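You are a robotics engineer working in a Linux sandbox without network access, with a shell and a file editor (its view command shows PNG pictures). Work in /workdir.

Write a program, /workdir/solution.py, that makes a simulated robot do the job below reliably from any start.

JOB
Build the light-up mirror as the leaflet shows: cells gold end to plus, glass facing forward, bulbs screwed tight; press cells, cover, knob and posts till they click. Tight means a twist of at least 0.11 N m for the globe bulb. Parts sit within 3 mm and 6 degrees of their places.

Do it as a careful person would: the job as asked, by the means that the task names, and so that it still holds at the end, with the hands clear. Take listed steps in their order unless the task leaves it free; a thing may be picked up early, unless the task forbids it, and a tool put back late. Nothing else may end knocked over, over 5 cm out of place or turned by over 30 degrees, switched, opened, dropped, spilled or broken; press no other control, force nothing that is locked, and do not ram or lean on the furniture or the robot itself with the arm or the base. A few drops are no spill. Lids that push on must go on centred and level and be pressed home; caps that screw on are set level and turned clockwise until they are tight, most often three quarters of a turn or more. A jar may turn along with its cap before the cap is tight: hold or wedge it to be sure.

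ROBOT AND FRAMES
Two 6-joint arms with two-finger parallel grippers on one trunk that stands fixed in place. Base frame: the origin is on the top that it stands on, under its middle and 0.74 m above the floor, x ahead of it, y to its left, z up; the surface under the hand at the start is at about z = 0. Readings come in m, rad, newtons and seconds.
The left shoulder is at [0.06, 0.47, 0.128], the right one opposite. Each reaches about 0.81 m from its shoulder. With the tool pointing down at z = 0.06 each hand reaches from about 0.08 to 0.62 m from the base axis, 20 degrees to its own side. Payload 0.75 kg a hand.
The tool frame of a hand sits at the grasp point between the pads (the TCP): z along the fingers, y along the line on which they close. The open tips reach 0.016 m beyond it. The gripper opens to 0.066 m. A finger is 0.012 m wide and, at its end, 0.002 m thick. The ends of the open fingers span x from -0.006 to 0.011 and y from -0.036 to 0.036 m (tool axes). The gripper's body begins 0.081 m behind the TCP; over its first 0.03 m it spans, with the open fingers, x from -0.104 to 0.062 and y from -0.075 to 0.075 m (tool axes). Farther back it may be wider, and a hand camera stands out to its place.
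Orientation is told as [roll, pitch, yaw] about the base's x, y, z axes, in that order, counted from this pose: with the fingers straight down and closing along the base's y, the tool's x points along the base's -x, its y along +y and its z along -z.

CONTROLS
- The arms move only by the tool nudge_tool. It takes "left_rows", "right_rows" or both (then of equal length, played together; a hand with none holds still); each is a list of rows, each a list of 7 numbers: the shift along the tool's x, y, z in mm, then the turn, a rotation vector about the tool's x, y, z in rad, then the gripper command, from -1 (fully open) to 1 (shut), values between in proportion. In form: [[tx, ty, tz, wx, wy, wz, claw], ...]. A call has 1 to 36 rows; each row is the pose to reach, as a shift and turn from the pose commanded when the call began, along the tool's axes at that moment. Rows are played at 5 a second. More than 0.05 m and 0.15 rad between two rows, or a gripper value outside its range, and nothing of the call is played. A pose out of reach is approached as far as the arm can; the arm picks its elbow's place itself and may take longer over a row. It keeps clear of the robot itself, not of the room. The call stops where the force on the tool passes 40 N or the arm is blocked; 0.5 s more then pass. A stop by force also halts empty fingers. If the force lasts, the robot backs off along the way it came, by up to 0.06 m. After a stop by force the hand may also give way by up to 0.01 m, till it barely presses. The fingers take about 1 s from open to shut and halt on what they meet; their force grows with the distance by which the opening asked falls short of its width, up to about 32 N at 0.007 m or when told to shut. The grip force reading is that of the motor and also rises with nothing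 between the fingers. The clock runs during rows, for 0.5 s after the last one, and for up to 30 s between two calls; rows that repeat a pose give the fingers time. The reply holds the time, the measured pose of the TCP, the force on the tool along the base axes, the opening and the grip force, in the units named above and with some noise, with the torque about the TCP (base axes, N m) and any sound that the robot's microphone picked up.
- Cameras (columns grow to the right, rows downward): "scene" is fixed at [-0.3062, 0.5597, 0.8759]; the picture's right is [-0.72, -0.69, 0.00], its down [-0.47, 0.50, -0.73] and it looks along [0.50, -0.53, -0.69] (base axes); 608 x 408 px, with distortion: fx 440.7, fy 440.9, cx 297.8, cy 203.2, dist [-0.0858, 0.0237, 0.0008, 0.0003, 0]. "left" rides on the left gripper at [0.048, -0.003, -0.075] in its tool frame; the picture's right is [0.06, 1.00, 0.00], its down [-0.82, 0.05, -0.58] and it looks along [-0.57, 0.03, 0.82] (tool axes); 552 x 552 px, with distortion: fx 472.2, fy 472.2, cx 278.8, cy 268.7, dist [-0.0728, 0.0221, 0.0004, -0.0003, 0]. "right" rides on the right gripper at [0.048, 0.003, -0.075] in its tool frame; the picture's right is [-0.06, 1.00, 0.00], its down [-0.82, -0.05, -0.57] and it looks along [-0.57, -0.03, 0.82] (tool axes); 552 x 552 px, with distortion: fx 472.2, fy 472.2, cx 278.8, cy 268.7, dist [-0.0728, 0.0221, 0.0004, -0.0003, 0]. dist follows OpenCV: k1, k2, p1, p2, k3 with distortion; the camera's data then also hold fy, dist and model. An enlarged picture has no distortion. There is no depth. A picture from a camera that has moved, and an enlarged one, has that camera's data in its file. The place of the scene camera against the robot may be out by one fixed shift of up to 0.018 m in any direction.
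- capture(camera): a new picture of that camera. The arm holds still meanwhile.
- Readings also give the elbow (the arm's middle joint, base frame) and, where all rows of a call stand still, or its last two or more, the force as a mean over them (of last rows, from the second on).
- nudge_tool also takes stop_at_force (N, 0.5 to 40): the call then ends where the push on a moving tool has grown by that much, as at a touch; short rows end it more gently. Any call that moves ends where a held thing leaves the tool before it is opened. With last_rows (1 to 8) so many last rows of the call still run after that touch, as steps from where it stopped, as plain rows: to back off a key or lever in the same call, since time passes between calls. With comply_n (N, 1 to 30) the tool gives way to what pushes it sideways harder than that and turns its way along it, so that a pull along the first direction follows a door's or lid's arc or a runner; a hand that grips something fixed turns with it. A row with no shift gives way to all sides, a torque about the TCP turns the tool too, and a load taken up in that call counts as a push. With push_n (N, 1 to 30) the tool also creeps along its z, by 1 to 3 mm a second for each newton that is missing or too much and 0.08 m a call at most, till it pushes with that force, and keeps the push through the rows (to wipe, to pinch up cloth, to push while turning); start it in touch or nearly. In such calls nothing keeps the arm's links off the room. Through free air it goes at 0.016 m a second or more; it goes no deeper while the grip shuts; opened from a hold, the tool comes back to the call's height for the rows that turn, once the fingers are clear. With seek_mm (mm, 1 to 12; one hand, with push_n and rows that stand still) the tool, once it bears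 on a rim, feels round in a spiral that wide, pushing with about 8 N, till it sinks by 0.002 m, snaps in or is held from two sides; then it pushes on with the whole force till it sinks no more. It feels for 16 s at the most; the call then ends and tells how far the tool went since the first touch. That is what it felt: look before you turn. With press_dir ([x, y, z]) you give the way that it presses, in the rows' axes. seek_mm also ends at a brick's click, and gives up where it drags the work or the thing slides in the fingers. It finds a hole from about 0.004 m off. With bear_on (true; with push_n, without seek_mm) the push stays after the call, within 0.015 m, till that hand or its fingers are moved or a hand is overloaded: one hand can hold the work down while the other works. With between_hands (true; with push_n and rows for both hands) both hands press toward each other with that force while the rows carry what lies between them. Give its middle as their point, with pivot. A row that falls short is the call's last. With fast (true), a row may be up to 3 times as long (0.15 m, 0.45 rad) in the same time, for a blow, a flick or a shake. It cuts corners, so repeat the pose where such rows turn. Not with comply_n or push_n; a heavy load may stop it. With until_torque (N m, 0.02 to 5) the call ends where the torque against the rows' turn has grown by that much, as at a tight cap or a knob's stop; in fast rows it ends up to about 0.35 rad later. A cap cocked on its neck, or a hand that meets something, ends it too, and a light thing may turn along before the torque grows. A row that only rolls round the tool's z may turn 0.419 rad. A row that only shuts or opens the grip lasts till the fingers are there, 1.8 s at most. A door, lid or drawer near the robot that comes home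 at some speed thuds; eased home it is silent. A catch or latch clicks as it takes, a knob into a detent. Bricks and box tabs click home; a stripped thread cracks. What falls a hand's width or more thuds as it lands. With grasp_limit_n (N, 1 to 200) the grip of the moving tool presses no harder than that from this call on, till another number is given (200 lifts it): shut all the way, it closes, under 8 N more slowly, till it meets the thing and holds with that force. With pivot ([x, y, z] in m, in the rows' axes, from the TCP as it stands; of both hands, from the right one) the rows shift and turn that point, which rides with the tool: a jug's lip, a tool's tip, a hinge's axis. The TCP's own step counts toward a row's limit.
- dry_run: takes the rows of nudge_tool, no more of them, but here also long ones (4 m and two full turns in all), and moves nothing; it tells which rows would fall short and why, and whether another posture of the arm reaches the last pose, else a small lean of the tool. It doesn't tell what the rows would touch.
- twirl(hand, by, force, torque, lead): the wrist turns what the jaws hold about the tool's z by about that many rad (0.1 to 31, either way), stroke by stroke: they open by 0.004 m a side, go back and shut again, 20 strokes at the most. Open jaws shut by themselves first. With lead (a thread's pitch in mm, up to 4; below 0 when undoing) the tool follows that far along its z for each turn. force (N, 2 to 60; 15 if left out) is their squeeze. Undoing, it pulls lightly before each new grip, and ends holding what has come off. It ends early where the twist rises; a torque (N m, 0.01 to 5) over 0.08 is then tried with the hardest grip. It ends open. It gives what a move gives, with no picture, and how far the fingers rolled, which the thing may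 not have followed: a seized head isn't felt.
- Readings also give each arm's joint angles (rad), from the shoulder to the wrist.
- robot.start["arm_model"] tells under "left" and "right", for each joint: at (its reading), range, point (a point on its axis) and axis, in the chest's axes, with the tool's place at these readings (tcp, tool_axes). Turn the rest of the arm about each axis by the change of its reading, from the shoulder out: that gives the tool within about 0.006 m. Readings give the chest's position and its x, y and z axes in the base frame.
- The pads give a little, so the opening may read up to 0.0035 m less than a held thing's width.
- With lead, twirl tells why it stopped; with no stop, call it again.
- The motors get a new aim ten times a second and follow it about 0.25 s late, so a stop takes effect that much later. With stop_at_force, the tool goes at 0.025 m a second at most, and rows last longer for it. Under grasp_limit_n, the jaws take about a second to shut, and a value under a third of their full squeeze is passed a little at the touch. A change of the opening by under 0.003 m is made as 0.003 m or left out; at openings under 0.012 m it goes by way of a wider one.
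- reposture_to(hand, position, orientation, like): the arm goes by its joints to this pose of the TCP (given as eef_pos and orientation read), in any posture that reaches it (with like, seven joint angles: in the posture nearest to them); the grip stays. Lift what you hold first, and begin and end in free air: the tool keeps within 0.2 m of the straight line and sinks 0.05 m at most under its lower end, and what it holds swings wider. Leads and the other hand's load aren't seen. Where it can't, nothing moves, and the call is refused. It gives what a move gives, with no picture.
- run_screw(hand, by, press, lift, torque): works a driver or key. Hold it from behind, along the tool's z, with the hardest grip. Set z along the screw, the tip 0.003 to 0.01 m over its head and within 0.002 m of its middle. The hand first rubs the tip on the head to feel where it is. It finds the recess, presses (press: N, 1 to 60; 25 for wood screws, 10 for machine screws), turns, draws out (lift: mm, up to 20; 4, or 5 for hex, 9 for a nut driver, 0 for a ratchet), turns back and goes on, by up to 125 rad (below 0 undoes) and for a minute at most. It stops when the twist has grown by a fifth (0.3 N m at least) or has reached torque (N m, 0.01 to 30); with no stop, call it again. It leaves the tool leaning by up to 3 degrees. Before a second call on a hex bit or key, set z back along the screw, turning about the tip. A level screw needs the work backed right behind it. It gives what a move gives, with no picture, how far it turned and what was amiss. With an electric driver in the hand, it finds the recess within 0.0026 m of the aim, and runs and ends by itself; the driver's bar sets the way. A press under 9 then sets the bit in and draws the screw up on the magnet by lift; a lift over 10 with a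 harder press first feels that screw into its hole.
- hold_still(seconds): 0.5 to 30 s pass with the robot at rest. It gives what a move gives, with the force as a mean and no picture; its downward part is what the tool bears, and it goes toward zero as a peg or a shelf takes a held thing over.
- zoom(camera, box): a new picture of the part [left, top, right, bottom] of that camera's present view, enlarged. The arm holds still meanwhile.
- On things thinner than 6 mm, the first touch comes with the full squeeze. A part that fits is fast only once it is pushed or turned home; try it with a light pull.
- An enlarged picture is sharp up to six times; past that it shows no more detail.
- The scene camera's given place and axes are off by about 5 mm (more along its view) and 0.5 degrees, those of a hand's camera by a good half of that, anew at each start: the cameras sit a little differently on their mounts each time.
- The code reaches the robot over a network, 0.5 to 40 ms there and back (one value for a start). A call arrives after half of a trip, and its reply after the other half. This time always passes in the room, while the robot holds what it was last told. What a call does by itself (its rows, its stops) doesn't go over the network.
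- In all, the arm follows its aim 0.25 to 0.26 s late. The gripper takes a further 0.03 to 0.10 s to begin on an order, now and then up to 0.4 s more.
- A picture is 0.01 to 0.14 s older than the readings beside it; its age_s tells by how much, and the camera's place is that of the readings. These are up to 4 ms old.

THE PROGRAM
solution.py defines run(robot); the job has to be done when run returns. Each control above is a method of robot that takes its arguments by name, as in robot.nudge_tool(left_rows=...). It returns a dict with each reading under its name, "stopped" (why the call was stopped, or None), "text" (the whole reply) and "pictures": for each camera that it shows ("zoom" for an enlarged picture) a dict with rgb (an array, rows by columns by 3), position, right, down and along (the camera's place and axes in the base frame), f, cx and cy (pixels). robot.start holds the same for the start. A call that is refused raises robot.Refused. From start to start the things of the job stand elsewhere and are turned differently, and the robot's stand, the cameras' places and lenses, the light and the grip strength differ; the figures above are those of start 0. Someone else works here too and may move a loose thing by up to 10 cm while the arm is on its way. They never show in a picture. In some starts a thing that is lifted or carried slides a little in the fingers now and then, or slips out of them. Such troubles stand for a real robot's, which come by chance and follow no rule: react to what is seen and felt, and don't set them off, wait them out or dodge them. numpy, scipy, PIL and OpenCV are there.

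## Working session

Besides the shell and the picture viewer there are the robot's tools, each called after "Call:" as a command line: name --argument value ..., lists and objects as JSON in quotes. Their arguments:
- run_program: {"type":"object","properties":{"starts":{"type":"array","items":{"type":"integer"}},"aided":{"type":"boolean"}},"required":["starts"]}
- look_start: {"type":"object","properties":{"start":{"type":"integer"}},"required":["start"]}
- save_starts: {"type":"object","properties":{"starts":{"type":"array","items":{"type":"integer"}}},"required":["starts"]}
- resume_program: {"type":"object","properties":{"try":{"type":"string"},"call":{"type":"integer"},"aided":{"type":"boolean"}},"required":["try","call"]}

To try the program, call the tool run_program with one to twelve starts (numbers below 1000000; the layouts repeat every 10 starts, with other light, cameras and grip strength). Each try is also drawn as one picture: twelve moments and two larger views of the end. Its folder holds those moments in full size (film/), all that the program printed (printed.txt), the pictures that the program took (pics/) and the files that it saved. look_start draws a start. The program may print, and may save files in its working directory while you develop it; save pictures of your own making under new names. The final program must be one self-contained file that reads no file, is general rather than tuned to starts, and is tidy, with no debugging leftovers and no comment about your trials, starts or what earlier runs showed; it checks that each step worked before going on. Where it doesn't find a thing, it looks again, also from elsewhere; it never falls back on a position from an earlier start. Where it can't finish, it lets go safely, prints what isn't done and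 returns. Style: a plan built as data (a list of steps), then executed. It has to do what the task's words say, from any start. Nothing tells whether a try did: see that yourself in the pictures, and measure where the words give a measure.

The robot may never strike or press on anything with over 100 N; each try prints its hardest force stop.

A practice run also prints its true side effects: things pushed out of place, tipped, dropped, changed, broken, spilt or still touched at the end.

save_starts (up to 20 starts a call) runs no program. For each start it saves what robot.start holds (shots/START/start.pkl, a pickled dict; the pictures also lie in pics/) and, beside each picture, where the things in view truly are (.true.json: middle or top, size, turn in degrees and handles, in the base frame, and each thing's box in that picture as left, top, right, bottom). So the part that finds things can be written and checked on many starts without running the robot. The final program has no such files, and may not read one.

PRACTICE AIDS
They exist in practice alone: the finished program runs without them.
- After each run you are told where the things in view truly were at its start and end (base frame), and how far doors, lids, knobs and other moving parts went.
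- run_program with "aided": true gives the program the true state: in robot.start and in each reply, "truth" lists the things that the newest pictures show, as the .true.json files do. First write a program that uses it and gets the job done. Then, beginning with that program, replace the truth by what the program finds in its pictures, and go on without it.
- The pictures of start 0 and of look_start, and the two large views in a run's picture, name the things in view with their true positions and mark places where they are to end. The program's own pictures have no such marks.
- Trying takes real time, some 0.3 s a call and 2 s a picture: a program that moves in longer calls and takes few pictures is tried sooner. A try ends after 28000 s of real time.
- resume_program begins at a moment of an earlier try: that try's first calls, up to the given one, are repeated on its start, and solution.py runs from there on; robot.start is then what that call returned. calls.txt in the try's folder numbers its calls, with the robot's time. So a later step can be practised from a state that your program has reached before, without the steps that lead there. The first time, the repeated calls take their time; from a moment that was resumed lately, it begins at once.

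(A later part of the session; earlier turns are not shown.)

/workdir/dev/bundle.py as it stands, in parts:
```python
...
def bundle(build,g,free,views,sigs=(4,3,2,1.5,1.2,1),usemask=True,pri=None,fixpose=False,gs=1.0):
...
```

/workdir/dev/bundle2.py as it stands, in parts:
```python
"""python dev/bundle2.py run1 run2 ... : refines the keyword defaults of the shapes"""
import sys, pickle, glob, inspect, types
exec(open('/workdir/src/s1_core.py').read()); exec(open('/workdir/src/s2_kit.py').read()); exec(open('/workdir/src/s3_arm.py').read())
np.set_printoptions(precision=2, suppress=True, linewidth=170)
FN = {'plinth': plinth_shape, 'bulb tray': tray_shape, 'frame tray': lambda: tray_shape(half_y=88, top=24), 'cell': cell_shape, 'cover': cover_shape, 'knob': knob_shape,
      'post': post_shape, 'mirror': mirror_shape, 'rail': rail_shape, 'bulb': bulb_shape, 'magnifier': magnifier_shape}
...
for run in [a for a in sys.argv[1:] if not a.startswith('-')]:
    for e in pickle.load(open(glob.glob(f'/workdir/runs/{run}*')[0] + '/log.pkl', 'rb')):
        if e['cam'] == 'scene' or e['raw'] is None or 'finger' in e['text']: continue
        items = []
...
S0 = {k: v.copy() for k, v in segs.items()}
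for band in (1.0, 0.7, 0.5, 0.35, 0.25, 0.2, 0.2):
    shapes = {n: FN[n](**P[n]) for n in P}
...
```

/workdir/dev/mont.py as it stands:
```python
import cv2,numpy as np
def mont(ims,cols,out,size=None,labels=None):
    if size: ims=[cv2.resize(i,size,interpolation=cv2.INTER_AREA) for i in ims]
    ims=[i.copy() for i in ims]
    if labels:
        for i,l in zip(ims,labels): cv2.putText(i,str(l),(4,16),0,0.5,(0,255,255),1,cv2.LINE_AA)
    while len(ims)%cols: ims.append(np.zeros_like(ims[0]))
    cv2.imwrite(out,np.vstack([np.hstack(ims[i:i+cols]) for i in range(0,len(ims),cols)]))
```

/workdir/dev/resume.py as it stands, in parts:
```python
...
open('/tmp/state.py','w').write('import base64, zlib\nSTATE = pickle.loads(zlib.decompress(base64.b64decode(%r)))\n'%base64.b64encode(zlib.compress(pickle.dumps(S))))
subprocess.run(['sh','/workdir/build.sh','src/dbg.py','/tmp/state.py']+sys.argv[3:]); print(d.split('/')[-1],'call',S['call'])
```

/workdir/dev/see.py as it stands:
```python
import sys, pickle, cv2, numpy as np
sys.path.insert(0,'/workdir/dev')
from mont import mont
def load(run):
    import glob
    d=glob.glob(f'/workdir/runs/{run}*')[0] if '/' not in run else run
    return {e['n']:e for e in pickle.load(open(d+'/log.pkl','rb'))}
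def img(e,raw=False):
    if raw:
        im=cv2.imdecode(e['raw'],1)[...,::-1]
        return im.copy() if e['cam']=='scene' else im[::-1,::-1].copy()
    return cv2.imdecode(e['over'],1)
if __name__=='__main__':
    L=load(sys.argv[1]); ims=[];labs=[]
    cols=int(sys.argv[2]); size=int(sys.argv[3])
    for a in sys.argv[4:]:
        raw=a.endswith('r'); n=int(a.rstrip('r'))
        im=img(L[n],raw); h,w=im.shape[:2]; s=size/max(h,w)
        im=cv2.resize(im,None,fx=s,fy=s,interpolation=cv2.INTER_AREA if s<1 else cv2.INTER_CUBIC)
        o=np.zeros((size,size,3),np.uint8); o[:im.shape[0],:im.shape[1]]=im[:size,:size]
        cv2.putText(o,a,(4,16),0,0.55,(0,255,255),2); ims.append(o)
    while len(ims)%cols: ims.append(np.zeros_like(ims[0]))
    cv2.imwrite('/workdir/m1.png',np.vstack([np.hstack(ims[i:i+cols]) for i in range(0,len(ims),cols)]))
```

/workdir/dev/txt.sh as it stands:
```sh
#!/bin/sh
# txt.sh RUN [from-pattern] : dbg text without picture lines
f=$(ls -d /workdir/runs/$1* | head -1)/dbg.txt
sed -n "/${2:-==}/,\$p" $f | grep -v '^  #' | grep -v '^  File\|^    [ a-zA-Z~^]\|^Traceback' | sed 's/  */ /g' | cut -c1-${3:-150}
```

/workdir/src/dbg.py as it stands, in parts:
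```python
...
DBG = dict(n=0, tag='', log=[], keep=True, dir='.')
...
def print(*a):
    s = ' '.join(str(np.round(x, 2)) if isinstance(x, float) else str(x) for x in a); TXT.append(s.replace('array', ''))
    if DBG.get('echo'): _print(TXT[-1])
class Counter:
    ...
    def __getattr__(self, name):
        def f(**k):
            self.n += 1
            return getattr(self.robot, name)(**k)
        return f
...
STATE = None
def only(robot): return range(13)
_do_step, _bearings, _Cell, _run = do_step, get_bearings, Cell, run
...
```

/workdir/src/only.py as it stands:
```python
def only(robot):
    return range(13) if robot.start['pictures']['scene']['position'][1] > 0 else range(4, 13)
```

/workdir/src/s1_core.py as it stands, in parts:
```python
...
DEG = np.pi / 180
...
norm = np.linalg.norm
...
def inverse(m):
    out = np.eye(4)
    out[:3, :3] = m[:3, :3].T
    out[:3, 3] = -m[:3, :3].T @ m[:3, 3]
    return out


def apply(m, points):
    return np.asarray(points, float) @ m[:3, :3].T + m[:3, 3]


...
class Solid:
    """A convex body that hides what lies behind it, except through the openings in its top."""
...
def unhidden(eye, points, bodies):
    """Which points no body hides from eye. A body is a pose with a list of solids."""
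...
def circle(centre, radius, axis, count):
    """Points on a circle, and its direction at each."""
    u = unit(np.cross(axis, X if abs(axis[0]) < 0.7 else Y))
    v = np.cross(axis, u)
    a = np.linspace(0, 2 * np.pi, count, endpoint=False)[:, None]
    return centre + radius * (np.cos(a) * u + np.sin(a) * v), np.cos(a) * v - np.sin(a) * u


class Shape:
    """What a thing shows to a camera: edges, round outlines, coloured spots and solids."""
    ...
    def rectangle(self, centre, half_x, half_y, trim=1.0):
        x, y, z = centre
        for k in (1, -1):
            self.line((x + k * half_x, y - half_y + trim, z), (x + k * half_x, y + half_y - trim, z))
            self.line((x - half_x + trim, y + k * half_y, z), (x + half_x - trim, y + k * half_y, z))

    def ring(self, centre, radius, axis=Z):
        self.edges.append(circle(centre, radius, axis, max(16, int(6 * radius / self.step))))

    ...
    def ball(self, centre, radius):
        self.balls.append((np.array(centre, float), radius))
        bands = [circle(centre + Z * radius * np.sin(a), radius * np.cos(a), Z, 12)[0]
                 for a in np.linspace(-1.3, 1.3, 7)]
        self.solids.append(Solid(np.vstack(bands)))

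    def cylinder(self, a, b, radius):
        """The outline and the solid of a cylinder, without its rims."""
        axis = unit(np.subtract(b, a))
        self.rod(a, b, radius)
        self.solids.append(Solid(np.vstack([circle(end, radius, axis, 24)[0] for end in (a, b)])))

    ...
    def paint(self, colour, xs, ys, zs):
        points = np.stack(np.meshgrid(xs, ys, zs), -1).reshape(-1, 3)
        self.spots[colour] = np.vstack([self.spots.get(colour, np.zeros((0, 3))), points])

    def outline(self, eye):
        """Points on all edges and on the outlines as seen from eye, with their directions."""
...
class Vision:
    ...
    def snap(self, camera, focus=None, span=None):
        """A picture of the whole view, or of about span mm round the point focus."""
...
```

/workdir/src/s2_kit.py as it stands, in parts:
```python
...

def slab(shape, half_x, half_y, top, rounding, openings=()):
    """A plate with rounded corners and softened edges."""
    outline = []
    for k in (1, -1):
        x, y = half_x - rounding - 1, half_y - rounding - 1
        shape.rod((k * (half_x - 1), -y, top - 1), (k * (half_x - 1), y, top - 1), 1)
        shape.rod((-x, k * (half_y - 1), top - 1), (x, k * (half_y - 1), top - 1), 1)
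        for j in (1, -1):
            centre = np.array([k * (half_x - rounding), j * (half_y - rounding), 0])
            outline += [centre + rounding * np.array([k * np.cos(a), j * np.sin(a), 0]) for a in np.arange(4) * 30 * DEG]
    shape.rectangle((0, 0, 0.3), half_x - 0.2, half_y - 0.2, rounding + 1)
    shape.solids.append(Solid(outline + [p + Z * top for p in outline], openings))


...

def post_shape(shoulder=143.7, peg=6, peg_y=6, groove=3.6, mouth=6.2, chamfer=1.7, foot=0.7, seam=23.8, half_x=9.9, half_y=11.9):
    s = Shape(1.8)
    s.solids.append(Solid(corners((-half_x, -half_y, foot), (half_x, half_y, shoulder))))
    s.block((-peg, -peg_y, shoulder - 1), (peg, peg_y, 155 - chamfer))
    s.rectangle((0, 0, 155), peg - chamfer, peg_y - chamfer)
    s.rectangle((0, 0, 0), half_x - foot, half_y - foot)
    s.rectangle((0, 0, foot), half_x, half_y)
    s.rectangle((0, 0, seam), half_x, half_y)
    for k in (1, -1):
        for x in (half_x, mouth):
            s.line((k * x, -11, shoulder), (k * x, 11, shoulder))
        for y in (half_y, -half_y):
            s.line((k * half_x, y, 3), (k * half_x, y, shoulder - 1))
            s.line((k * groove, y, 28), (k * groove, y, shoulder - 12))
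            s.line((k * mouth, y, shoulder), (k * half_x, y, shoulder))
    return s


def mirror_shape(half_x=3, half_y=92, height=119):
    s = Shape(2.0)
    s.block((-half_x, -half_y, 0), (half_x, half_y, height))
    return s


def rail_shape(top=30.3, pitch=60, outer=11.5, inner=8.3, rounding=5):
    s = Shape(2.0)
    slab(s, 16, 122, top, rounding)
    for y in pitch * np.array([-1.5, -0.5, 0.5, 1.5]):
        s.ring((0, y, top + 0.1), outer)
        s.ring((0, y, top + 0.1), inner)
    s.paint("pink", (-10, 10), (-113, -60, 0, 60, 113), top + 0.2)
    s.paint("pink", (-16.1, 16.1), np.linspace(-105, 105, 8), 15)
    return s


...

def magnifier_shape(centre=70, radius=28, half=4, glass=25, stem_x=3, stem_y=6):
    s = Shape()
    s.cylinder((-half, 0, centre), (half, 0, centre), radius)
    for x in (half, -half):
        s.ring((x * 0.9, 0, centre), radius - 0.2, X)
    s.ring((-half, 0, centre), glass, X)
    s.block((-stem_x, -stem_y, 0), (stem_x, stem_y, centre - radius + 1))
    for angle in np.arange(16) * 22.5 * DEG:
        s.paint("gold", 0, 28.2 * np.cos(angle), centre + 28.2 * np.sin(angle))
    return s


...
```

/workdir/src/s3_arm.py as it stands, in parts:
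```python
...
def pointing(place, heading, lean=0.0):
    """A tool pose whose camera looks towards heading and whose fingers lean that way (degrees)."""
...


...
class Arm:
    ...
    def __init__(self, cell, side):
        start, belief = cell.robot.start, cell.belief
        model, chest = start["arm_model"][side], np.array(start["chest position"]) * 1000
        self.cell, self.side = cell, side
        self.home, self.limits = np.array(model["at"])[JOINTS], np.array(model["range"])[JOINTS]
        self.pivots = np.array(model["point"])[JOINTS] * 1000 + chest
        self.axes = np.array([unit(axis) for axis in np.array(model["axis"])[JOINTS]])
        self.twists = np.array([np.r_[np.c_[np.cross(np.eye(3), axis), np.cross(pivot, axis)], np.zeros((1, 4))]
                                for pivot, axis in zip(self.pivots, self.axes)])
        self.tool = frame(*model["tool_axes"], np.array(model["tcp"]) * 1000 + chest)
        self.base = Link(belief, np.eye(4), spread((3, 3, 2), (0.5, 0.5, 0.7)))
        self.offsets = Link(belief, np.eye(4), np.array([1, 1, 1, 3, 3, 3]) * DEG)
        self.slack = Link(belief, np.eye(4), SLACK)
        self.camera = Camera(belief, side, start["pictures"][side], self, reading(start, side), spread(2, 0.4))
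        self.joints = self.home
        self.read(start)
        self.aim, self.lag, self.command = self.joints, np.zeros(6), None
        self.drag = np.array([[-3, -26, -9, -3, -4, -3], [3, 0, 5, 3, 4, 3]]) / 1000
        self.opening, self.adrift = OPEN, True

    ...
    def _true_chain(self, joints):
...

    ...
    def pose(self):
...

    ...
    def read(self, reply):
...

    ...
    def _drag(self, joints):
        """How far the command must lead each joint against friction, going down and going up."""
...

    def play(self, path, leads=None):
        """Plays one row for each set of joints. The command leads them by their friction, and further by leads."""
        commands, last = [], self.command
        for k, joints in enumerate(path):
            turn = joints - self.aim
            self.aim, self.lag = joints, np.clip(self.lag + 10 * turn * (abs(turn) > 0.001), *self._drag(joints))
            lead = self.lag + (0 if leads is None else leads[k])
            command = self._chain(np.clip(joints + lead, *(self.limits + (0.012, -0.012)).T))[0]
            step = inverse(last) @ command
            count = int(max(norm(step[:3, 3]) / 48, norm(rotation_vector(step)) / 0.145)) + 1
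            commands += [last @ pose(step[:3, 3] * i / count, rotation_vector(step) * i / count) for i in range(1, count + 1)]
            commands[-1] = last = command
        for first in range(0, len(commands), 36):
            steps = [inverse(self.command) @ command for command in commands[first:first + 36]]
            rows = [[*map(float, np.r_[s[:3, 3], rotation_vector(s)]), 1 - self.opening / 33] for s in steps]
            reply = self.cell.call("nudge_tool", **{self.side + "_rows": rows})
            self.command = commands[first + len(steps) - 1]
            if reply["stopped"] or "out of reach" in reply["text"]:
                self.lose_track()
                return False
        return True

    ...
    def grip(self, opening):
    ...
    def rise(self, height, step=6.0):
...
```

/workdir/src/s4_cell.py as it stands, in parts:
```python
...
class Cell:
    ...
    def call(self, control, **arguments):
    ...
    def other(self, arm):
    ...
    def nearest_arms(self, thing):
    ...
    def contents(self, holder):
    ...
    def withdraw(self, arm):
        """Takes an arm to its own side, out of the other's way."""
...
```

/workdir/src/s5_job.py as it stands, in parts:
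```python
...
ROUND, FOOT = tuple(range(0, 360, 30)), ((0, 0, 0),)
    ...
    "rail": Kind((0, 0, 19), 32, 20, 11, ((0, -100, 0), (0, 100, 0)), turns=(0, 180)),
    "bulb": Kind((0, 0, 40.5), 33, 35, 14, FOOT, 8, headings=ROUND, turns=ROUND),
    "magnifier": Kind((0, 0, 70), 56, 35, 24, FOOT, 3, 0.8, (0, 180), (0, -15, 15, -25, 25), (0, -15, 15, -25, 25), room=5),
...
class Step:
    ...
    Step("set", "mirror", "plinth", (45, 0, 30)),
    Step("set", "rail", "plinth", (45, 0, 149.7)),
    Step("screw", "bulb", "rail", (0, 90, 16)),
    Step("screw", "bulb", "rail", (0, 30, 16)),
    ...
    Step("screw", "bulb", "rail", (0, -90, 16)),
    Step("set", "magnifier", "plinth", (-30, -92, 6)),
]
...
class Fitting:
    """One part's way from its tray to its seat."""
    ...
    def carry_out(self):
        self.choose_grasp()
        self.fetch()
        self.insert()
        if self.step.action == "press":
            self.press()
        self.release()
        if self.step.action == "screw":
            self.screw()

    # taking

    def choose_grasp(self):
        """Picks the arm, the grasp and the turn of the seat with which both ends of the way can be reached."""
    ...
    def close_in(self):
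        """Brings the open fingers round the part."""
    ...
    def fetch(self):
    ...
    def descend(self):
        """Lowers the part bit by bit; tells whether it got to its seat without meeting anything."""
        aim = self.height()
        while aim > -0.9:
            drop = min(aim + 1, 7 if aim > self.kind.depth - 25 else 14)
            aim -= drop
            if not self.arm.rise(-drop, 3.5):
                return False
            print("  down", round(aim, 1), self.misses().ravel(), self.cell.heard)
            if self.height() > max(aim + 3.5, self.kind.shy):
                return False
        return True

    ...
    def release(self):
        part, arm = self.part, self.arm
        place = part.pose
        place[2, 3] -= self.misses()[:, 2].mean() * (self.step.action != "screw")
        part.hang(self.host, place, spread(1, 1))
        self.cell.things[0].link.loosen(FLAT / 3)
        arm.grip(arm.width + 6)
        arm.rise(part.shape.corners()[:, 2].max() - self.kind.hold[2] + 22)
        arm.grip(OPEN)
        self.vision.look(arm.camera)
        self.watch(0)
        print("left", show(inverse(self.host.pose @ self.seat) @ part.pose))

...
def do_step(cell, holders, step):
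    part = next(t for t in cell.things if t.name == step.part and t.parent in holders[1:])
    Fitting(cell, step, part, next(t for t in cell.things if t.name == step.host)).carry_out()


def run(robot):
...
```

View /workdir/runs/014_start2/film.png

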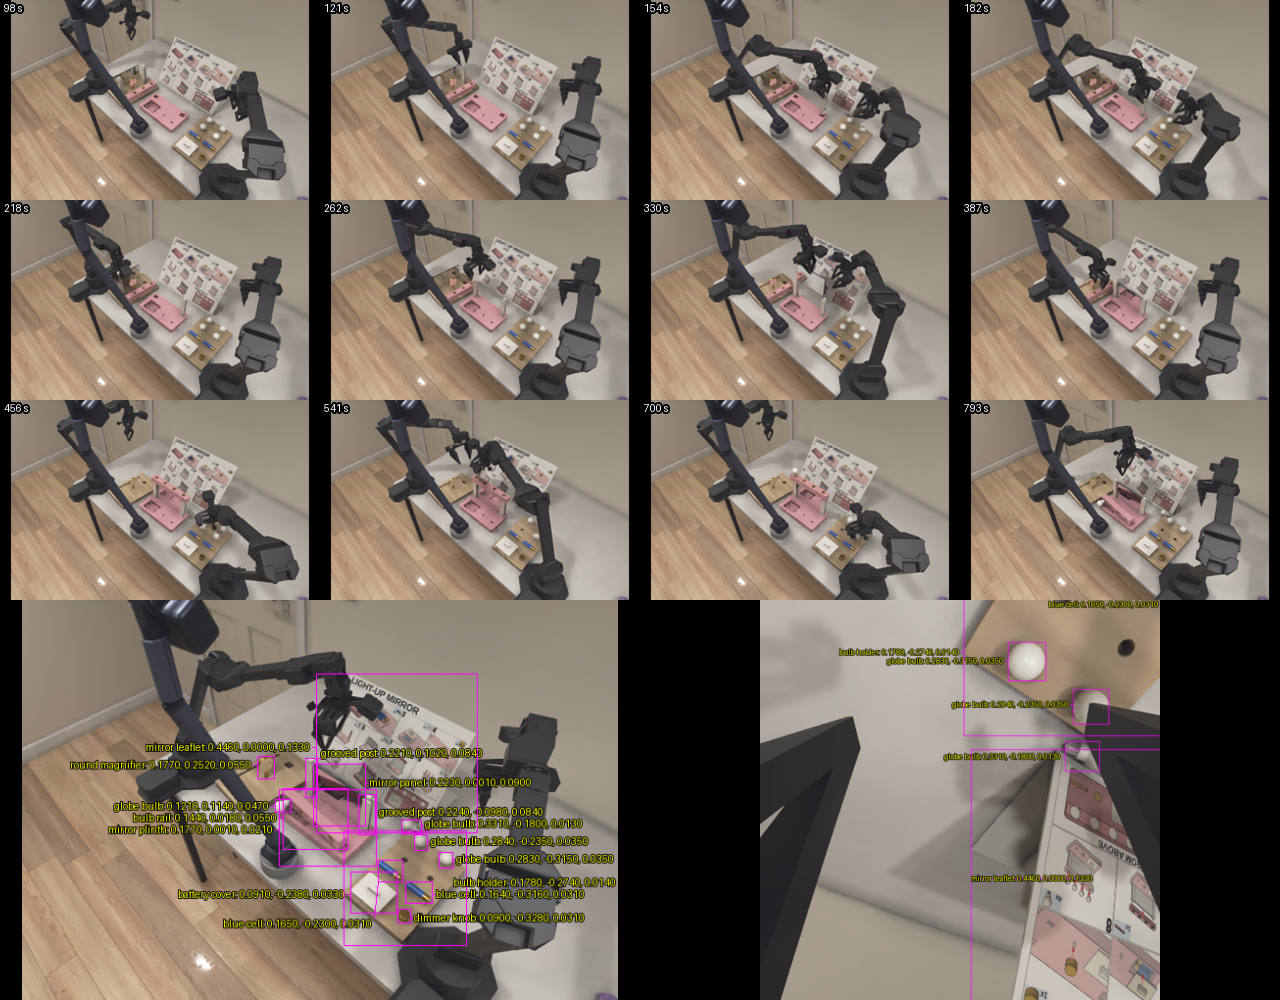

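```bash
cd /workdir; dev/txt.sh 014 '== 9' | grep -v 'steady\|fetch miss\|at grasp' | tail -n +6 | head -50; grep -n '^  #\|^==' runs/014_start2/dbg.txt | awk '{printf "%s %s %s; ", $2,$3,($1 ~ /==/)?$3:""}' | cut -c1-1100; grep -n twirl runs/014_start2/calls.txt
```

```text
held 31.0 [-1.2 -0.7 0.1 -0.6 1.4 0.1]
held 31.0 [-1.2 -0.7 0.1 -0.6 1.4 0.1]
 ! nudge_tool {'heard': 'thud'}
hover [ 2.19 -1.67 14.7 ]
hover [ 0.45 0.41 17. ]
 down 10.0 [ 1.12 -0.39 9.86] []
 down 3.0 [ 0.7 -0.36 3.25] []
 down -1.0 [ 0.79 -0.21 -0.85] []
 ! nudge_tool {'heard': 'thud'}
left [ 0.8 -0.2 -0.9 0. -0.1 -0.1]
 _do_step(cell, holders, step); save_state(cell, k + 1); dump()
<run_path>.Trouble: it is not where it was

5 post post; #1 l ; #2 l ; #3 l ; #4 l ; #5 r ; #6 r ; #7 r ; #8 l ; #9 r ; 6 mirror mirror; #10 l ; #11 l ; #12 l ; #13 l ; #14 r ; #15 r ; #16 r ; #17 r ; #18 r ; #19 r ; #20 r ; #21 r ; #22 r ; #23 r ; #24 r ; #25 r ; #26 r ; #27 r ; #28 r ; #29 r ; #30 l ; #31 r ; #32 r ; 7 rail rail; #33 l ; #34 l ; #35 l ; #36 l ; #37 r ; #38 r ; #39 r ; #40 r ; #41 r ; #42 r ; #43 r ; #44 r ; #45 l ; #46 r ; #47 r ; 8 bulb bulb; #48 r ; #49 r ; #50 r ; #51 r ; #52 l ; #53 l ; #54 l ; #55 l ; #56 l ; #57 l ; #58 l ; #59 l ; #60 l ; #61 l ; #62 l ; #63 l ; #64 l ; #65 l ; #66 l ; #67 l ; #68 r ; #69 l ; #70 l ; #71 l ; #72 l ; 9 bulb bulb; #73 r ; #74 r ; #75 r ; #76 r ; #77 l ; #78 l ; #79 l ; #80 l ; #81 l ; #82 l ; #83 r ; #84 l ; #85 l ; 
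310:310 664.6 s twirl
```

```bash
cd /workdir; python dev/see.py 014 4 400 53 55r 64r 67r 69r 70r 72r 78r 79r 80r 81r 83r
```

```text
(no output)
```

View /workdir/m1.png

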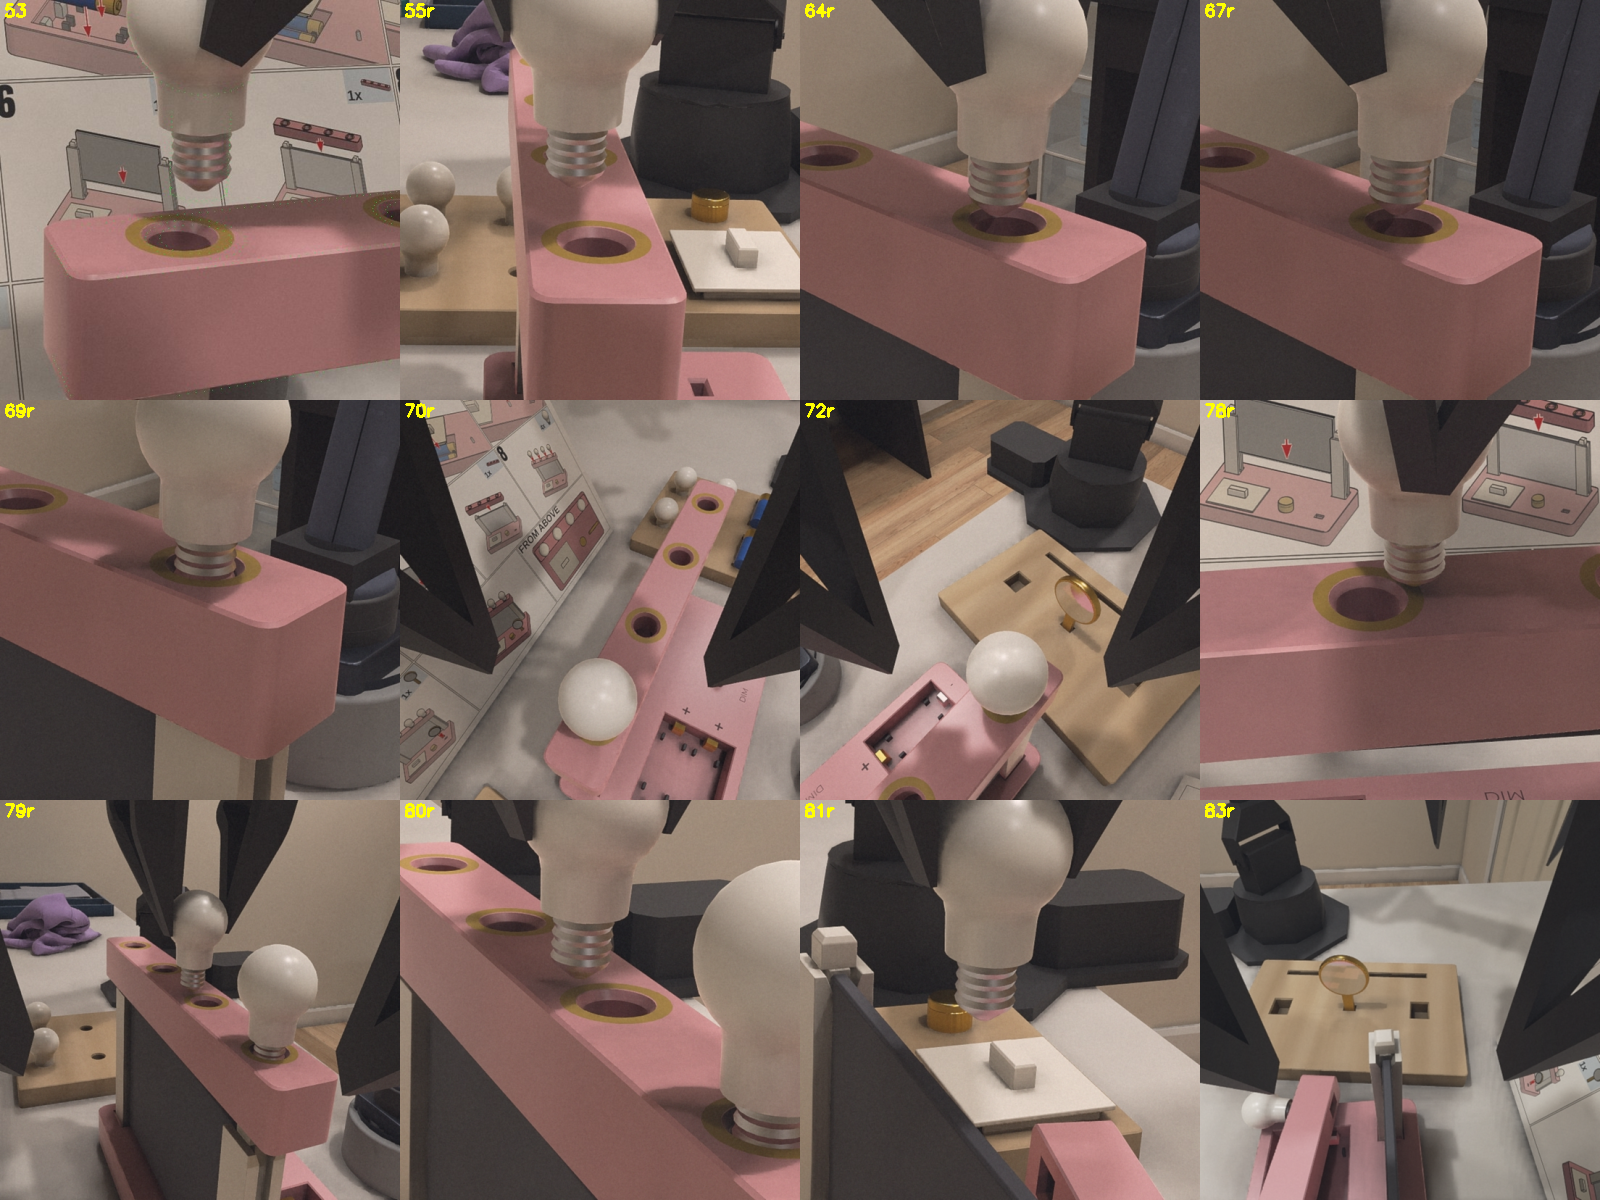

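```bash
cd /workdir; python - <<'E'
p='src/s2_kit.py'; s=open(p).read()
a=s.index('def rail_shape'); b=s.index('def magnifier_shape')
s=s[:a]+'''def rail_shape(top=30.3, pitch=60, outer=11.5, inner=8.5, bore=7, sink=1.5, half_x=16, half_y=122, bottom=0.3):
    s = Shape(2.0)
    slab(s, half_x, half_y, top, 4, bottom=bottom)
    for y in pitch * np.array([-1.5, -0.5, 0.5, 1.5]):
        s.ring((0, y, top + 0.1), outer)
        s.ring((0, y, top + 0.1), inner)
    s.paint("pink", (-10, 10), (-113, -60, 0, 60, 113), top + 0.2)
    s.paint("pink", (-16.1, 16.1), np.linspace(-105, 105, 8), 15)
    return s


def bulb_shape(radius=16.5, neck=9.75, collar=14, screw=6.3, inset=0.5):
    s = Shape(1.2)
    s.ball((0, 0, 40.5), radius)
    s.cylinder((0, 0, collar + 1), (0, 0, 22), neck)
    s.solids.append(Solid(np.vstack([circle(Z * z, r, Z, 16)[0] for z, r in ((22, neck), (30, 12.6))])))
    s.ring((0, 0, collar), neck - inset)
    s.cylinder((0, 0, 4), (0, 0, collar), screw)
    s.paint("white", (-7, 0, 7), (-7, 0, 7), 40.5 + radius)
    return s


'''+s[b:]
s=s.replace("def slab(shape, half_x, half_y, top, rounding, openings=()):","def slab(shape, half_x, half_y, top, rounding, openings=(), bottom=0.3):").replace("shape.rectangle((0, 0, 0.3),","shape.rectangle((0, 0, bottom),")
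open(p,'w').write(s)
p='dev/bundle2.py'; s=open(p).read()
s=s.replace("""    for e in pickle.load(open(glob.glob(f'/workdir/runs/{run}*')[0] + '/log.pkl', 'rb')):
""","""    run, _, last = run.partition(':')
    for e in pickle.load(open(glob.glob(f'/workdir/runs/{run}*')[0] + '/log.pkl', 'rb'))[:int(last or 9999)]:
""").replace("for band in (1.0, 0.7,","for band in (1.2, 1.0, 0.7,")
open(p,'w').write(s)
E
export OMP_NUM_THREADS=1 OPENBLAS_NUM_THREADS=1; time python dev/bundle2.py 014:70 013 012_start2 | tail -22
cat > dev/bsee.py <<'E'
import sys,pickle,glob,types
exec(open('/workdir/dev/bundle2.py').read().split("FIXED =")[0])
P,R=pickle.load(open('/tmp/bundle.pkl','rb')); L={e['n']:e for e in pickle.load(open(glob.glob(f'/workdir/runs/{sys.argv[1]}*')[0]+'/log.pkl','rb'))}
shapes={n:FN[n](**P[n]) for n in P}; ims=[]
for n in map(int,sys.argv[2:]):
    _,C,items=next(r for r in R if r[0]==n); e=L[n]; im=cv2.resize(cv2.imdecode(e['raw'],1)[...,::-1],None,fx=1.2,fy=1.2,interpolation=cv2.INTER_CUBIC)
    bodies=[(T,shapes[k].solids) for k,T in items]
    for k,T in items:
        pts=apply(T,shapes[k].outline(apply(inverse(T),C[:3,3]))[0]); pts=pts[unhidden(C[:3,3],pts,bodies)]; l=apply(inverse(C),pts); l=l[l[:,2]>30]
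        for x,y in ((l[:,:2]/l[:,2:]*e['f']+e['c']+.5)*1.2-.5): cv2.circle(im,(int(round(np.clip(x,-9,9999))),int(round(np.clip(y,-9,9999)))),1,(0,255,0),-1)
    ims.append(im[::-1,::-1])
cv2.imwrite('/workdir/m1.png',np.vstack([np.hstack(ims[i:i+2]) for i in range(0,len(ims),2)]))
E
python dev/bsee.py 014 53 64 21 41
```

```text
1.0 1.56 48606
0.7 1.23 47355
0.5 0.95 46607
0.35 0.74 45780
0.25 0.65 45726
0.2 0.61 45392
0.2 0.6 45939
cell radius=8.62(0.19), minus=32.37(0.82), band=-14.20(1.50), plus=-30.70(1.50)
cover under=5.35(0.13), top=5.45(0.14), grip_x=5.80(0.08), grip_y=15.30(0.22), height=19.75(0.18), skirt_x=36.20(0.08), skirt_y=41.26(0.12), chamfer=1.03(0.13)
knob radius=12.85(1.50), seam=12.00(1.50), top=16.20(1.50), rim=12.20(1.50)
post shoulder=144.18(0.04), peg=5.98(0.02), peg_y=6.06(0.03), groove=3.57(0.01), mouth=6.14(0.03), chamfer=1.55(0.03), foot=1.33(0.07), seam=23.92(0.08), half_x=9.88(0.01), half_y=11.94(0.03)
mirror half_x=2.73(0.04), half_y=91.78(0.46), height=118.96(0.45)
rail top=30.32(0.41), pitch=62.15(0.06), outer=12.39(0.02), inner=8.90(0.02), bore=7.00(1.50), sink=1.50(1.50), half_x=16.07(0.02), half_y=122.30(0.12), bottom=-0.35(0.41)
bulb radius=16.32(0.03), neck=9.94(0.04), collar=15.41(0.08), screw=6.63(0.03), inset=0.23(0.06)
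magnifier centre=70.22(0.82), radius=27.25(0.05), half=4.23(0.05), glass=24.73(0.05), stem_x=2.76(0.10), stem_y=5.89(0.07)
('z in tray', 12) [5.05]; ('z in tray', 14) [24.43]; ('z in tray', 15) [5.85]; ('z in tray', 13) [5.8]; ('014', 12) [45.07 99.82  6.05  0.03 -0.03  0.61]
('014', 11) [  44.94 -100.1     5.73    0.15    0.24    0.55]
('014', 13) [47.91 -2.16 27.68  0.16 -2.7  -0.57]
('014', 14) [ 45.64  -0.43 151.07   0.08   0.03  -0.21]
('z in tray', 3) [30.42]; ('z in tray', 7) [6.2]; ('z in tray', 9) [6.1]; ('z in tray', 5) [23.8]; ('z in tray', 8) [5.9]; ('z in tray', 10) [5.36]; ('014', 7) [ 46.92  92.04 174.54   0.01  -0.22  29.64]
('z in tray', 11) [5.68]; ('013', 11) [ 44.65 -99.43   5.88  -0.05   0.56   0.54]
('013', 12) [ 45.11 100.05   5.73   0.04   0.02   0.4 ]
real	0m47.023s
user	0m46.627s
sys	0m0.328s
```

View /workdir/m1.png

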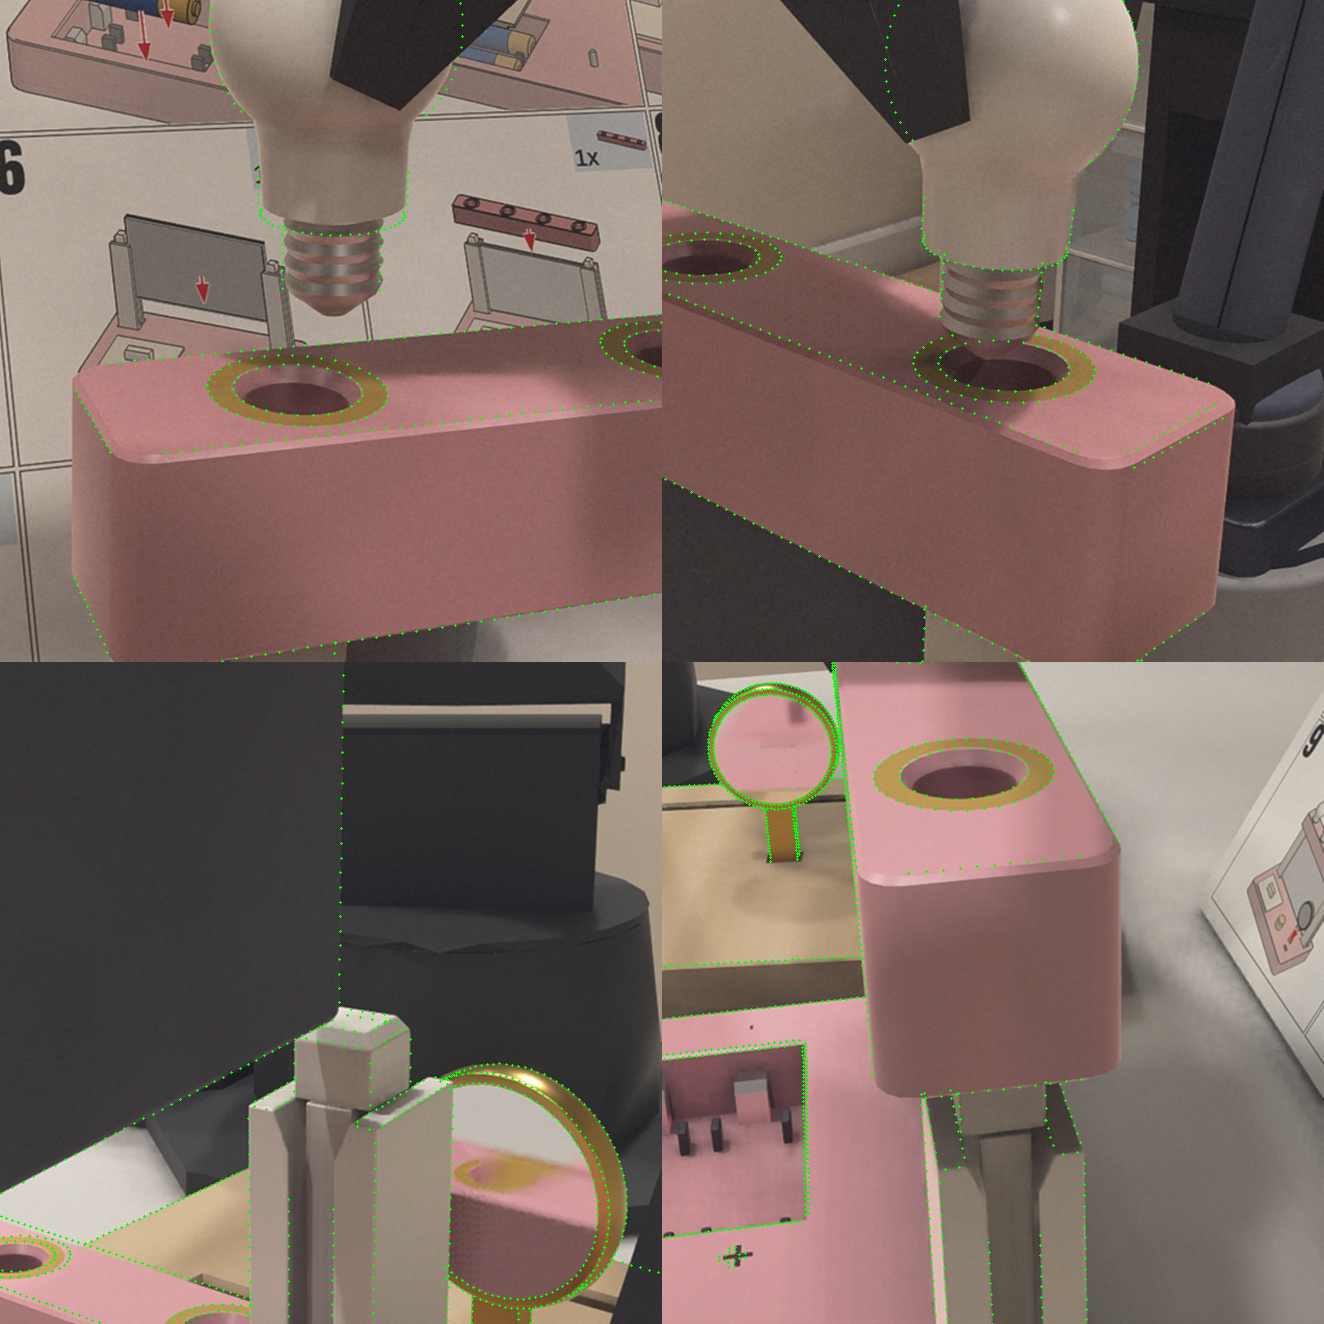

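```bash
cd /workdir; python - <<'E'
p='src/s2_kit.py'; s=open(p).read()
s=s.replace("top=30.3, pitch=60, outer=11.5, inner=8.5, bore=7, sink=1.5, half_x=16, half_y=122, bottom=0.3","top=30.6, pitch=62, outer=12.4, inner=8.9, half_x=16.05, half_y=122.1, bottom=0.1")
s=s.replace("(-113, -60, 0, 60, 113)","(-114, -62, 0, 62, 114)")
s=s.replace("radius=16.5, neck=9.75, collar=14, screw=6.3, inset=0.5","radius=16.4, neck=9.95, collar=15.4, screw=6.6, inset=0.25")
s=s.replace("shoulder=143.7, peg=6, peg_y=6, groove=3.6, mouth=6.2, chamfer=1.7, foot=0.7, seam=23.8,","shoulder=144.1, peg=6, peg_y=6, groove=3.6, mouth=6.15, chamfer=1.55, foot=1.2, seam=23.9,")
s=s.replace("centre=70, radius=28, half=4, glass=25, stem_x=3, stem_y=6","centre=70.2, radius=27.3, half=4.2, glass=24.7, stem_x=2.8, stem_y=5.9")
s=s.replace("half_x=3, half_y=92, height=119","half_x=2.8, half_y=91.9, height=119")
open(p,'w').write(s)
p='src/s3_arm.py'; s=open(p).read()
s=s.replace('''            turn = joints - self.aim
            self.aim, self.lag = joints, np.clip(self.lag + 10 * turn * (abs(turn) > 0.001), *self._drag(joints))
''','''            self.aim, self.trend = joints, np.clip(self.trend + joints - self.aim, -0.001, 0.001)
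            self.lag = np.select([self.trend <= -0.001, self.trend >= 0.001], self._drag(joints), self.lag)
''')
s=s.replace("self.aim, self.lag, self.command = self.joints, np.zeros(6), None","self.aim, self.lag, self.trend, self.command = self.joints, np.zeros(6), np.zeros(6), None")
s=s.replace("def play(self, path, leads=None):","def play(self, path, leads=None, **options):").replace('**{self.side + "_rows": rows})','**{self.side + "_rows": rows}, **options)')
open(p,'w').write(s)
p='src/s5_job.py'; s=open(p).read()
a=s.index('    Step("screw", "bulb", "rail", (0, 90'); b=s.index('    Step("set", "magnifier"')
s=s[:a]+'''    *[Step(action, "bulb", "rail", (0, y, z)) for y in (93, 31, -31, -93) for action, z in (("set", 23.5), ("screw", 16))],
'''+s[b:]
s=s.replace("(45, 0, 149.7)","(45, 0, 150.2)").replace("35, 14, FOOT, 8, headings","35, 7.5, FOOT, 2, headings")
s=s.replace('''        self.choose_grasp()
        self.fetch()''','''        if self.step.action == "screw":
            return self.screw()
        self.choose_grasp()
        self.fetch()''').replace('''        self.release()
        if self.step.action == "screw":
            self.screw()
''','''        self.release()
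''').replace(' * (self.step.action != "screw")','')
s=s.replace('''    part = next(t for t in cell.things if t.name == step.part and t.parent in holders[1:])
    Fitting(cell, step, part, next(t for t in cell.things if t.name == step.host)).carry_out()
''','''    host = next(t for t in cell.things if t.name == step.host)
    if step.action == "screw":
        part = min(cell.contents(host), key=lambda t: norm(t.pose[:3, 3] - apply(host.pose, step.seat)))
    else:
        part = next(t for t in cell.things if t.name == step.part and t.parent in holders[1:])
    Fitting(cell, step, part, host).carry_out()
''')
s=s.replace('''            drop = min(aim + 1, 7 if aim > self.kind.depth - 25 else 14)
''','''            inside = aim < self.kind.depth - 25
            drop = min(aim + 1, 14 if inside else 7)
''').replace("max(aim + 3.5, self.kind.shy)","max(aim + (7 if inside else 3.5), self.kind.shy)")
open(p,'w').write(s)
p='src/dbg.py'; s=open(p).read()
s=s.replace("def only(robot): return range(13)","def only(robot): return range(17)").replace("            return getattr(self.robot, name)(**k)","            DBG['last'] = getattr(self.robot, name)(**k)\n            return DBG['last']")
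open(p,'w').write(s)
E
sed -i 's/range(13)/range(17)/; s/range(4, 13)/range(4, 17)/' src/only.py dev/t_fake.py
cat > /tmp/x.py <<'E'
def screw(self):
    cell, part = self.cell, self.part
    self.arm = arm = cell.nearest_arms(part)[0]
    cell.withdraw(cell.other(arm))
    outward = np.arctan2(*(part.pose[:3, 3] - arm.pivots[0])[1::-1]) / DEG
    self.grasp = inverse(part.pose) @ pointing(apply(part.pose, self.kind.hold) + Z * 8, outward)
    self.close_in()
    cw = np.sign(arm._true_chain(arm.joints)[2][5] @ -Z); e = np.eye(6)[5] * cw
    print('cw', cw, arm.limits[5], 'axis off', np.cross(arm._true_chain(arm.joints)[2][5], arm.pose[:3, 3] - arm._true_chain(arm.joints)[1][5]))
    mid = arm.aim.copy()
    def truth():
        self.vision.snap(arm.camera)
        print('  truth', [(t['name'][-6:], t['centre'], t['yaw'], t['tilt']) for t in DBG['last'].get('truth', []) if t['centre'][2] > .15 and 'bulb' in t['name'] or 'plinth' in t['name']])
    def tell(w):
        r = DBG['reply']; print(w, 'j6', round(arm.joints[5], 3), 'lag', round(1000 * cw * (arm.aim + arm.lag - arm.joints)[5], 1), 'T', r[arm.side + '_wrist_torque'][2], 'F', r[arm.side + '_ft_force'], 'w', arm.width, r[arm.side + '_gripper_force'], arm.pose[:3, 3] - (part.pose @ self.grasp)[:3, 3], r['stopped'])
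    truth()
    for stroke in range(8):
        arm.grip(43); arm.play(list(np.linspace(arm.aim, mid - 1.2 * e, 10)) + [mid - 1.2 * e])
        arm.opening = 0; cell.call('nudge_tool', **{arm.side + '_rows': [[0, 0, 0, 0, 0, 0, 1]] * 3}, grasp_limit_n=12); tell('gripped')
        for k in range(3):
            ok = arm.play(list(np.linspace(arm.aim, arm.aim + 0.8 * e, 9))[1:], until_torque=0.15); tell('turn')
            if not ok: break
        truth()
        if not ok: break
    print(DBG['reply']['text'][-400:])
    for limit in (12, 200):
        cell.call('nudge_tool', **{arm.side + '_rows': [[0, 0, 0, 0, 0, 0, 1]] * 3}, grasp_limit_n=limit)
        for k in range(10):
            arm.play([arm.aim + 0.02 * e, arm.aim + 0.04 * e] + [arm.aim + 0.04 * e] * 3); tell('more')
            if k % 5 == 4: truth()
    arm.grip(50); arm.rise(40)
Fitting.screw = screw
def only(robot): return (8, 9)
E
python dev/resume.py 014 8 /tmp/x.py
```

```text
014_start2 call 231
```

Call:
resume_program --try "014_start2" --call 231 --aided true

```text
start 2: the program ran to its end; ended at 685 s after 127 calls; force stops 0; side effects: none; picture: runs/015_start2/film.png
truly, at the start (base frame, m): mirror panel middle [0.184, 0.314, 0.066], turned -6.0 degrees; bulb rail middle [0.171, 0.19, 0.04], turned -6.0 degrees; round magnifier middle [0.178, 0.252, 0.055], turned -6.0 degrees; blue cell middle [0.166, -0.229, 0.031], turned -90.0 degrees; blue cell middle [0.165, -0.315, 0.031], turned -90.0 degrees; battery cover middle [0.091, -0.237, 0.033], turned -90.0 degrees; dimmer knob middle [0.091, -0.327, 0.031], turned -90.0 degrees; grooved post middle [0.093, 0.261, 0.084], turned -96.0 degrees; grooved post middle [0.262, 0.243, 0.084], turned -96.0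 degrees; globe bulb middle [0.224, -0.233, 0.035], turned -90.0 degrees; globe bulb middle [0.224, -0.313, 0.035], turned -90.0 degrees; globe bulb middle [0.284, -0.233, 0.035], turned -90.0 degrees; globe bulb middle [0.284, -0.313, 0.035], turned -90.0 degrees; bulb holder middle [0.179, -0.272, 0.014], turned -90.0 degrees; frame holder middle [0.178, 0.252, 0.012], turned -96.0 degrees
truly, at the end (base frame, m): mirror panel middle [0.222, 0.0, 0.09], turned -90.0 degrees; bulb rail middle [0.222, 0.0, 0.166], turned -90.0 degrees; round magnifier middle [0.177, 0.252, 0.055], turned -6.0 degrees; blue cell middle [0.166, -0.23, 0.031], turned -90.0 degrees; blue cell middle [0.165, -0.316, 0.031], turned -90.0 degrees; battery cover middle [0.091, -0.237, 0.033], turned -90.0 degrees; dimmer knob middle [0.091, -0.327, 0.031], turned -90.0 degrees; grooved post middle [0.221, 0.1, 0.084], turned -89.0 degrees; grooved post middle [0.222, -0.1, 0.084], turned -89.0 degrees; globe bulb middle [0.221, 0.093, 0.194], turned -54.0 degrees; globe bulb middle [0.224, -0.313, 0.035], turned -90.0 degrees; globe bulb middle [0.284, -0.234, 0.035], turned -90.0 degrees; globe bulb middle [0.284, -0.314, 0.035], turned -90.0 degrees; mirror plinth middle [0.176, 0.0, 0.021], turned -90.0 degrees; mirror leaflet middle [0.446, 0.0, 0.133], turned -90.0 degrees; frame holder middle [0.177, 0.252, 0.012], turned -96.0 degrees
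real 361 pics 13
```

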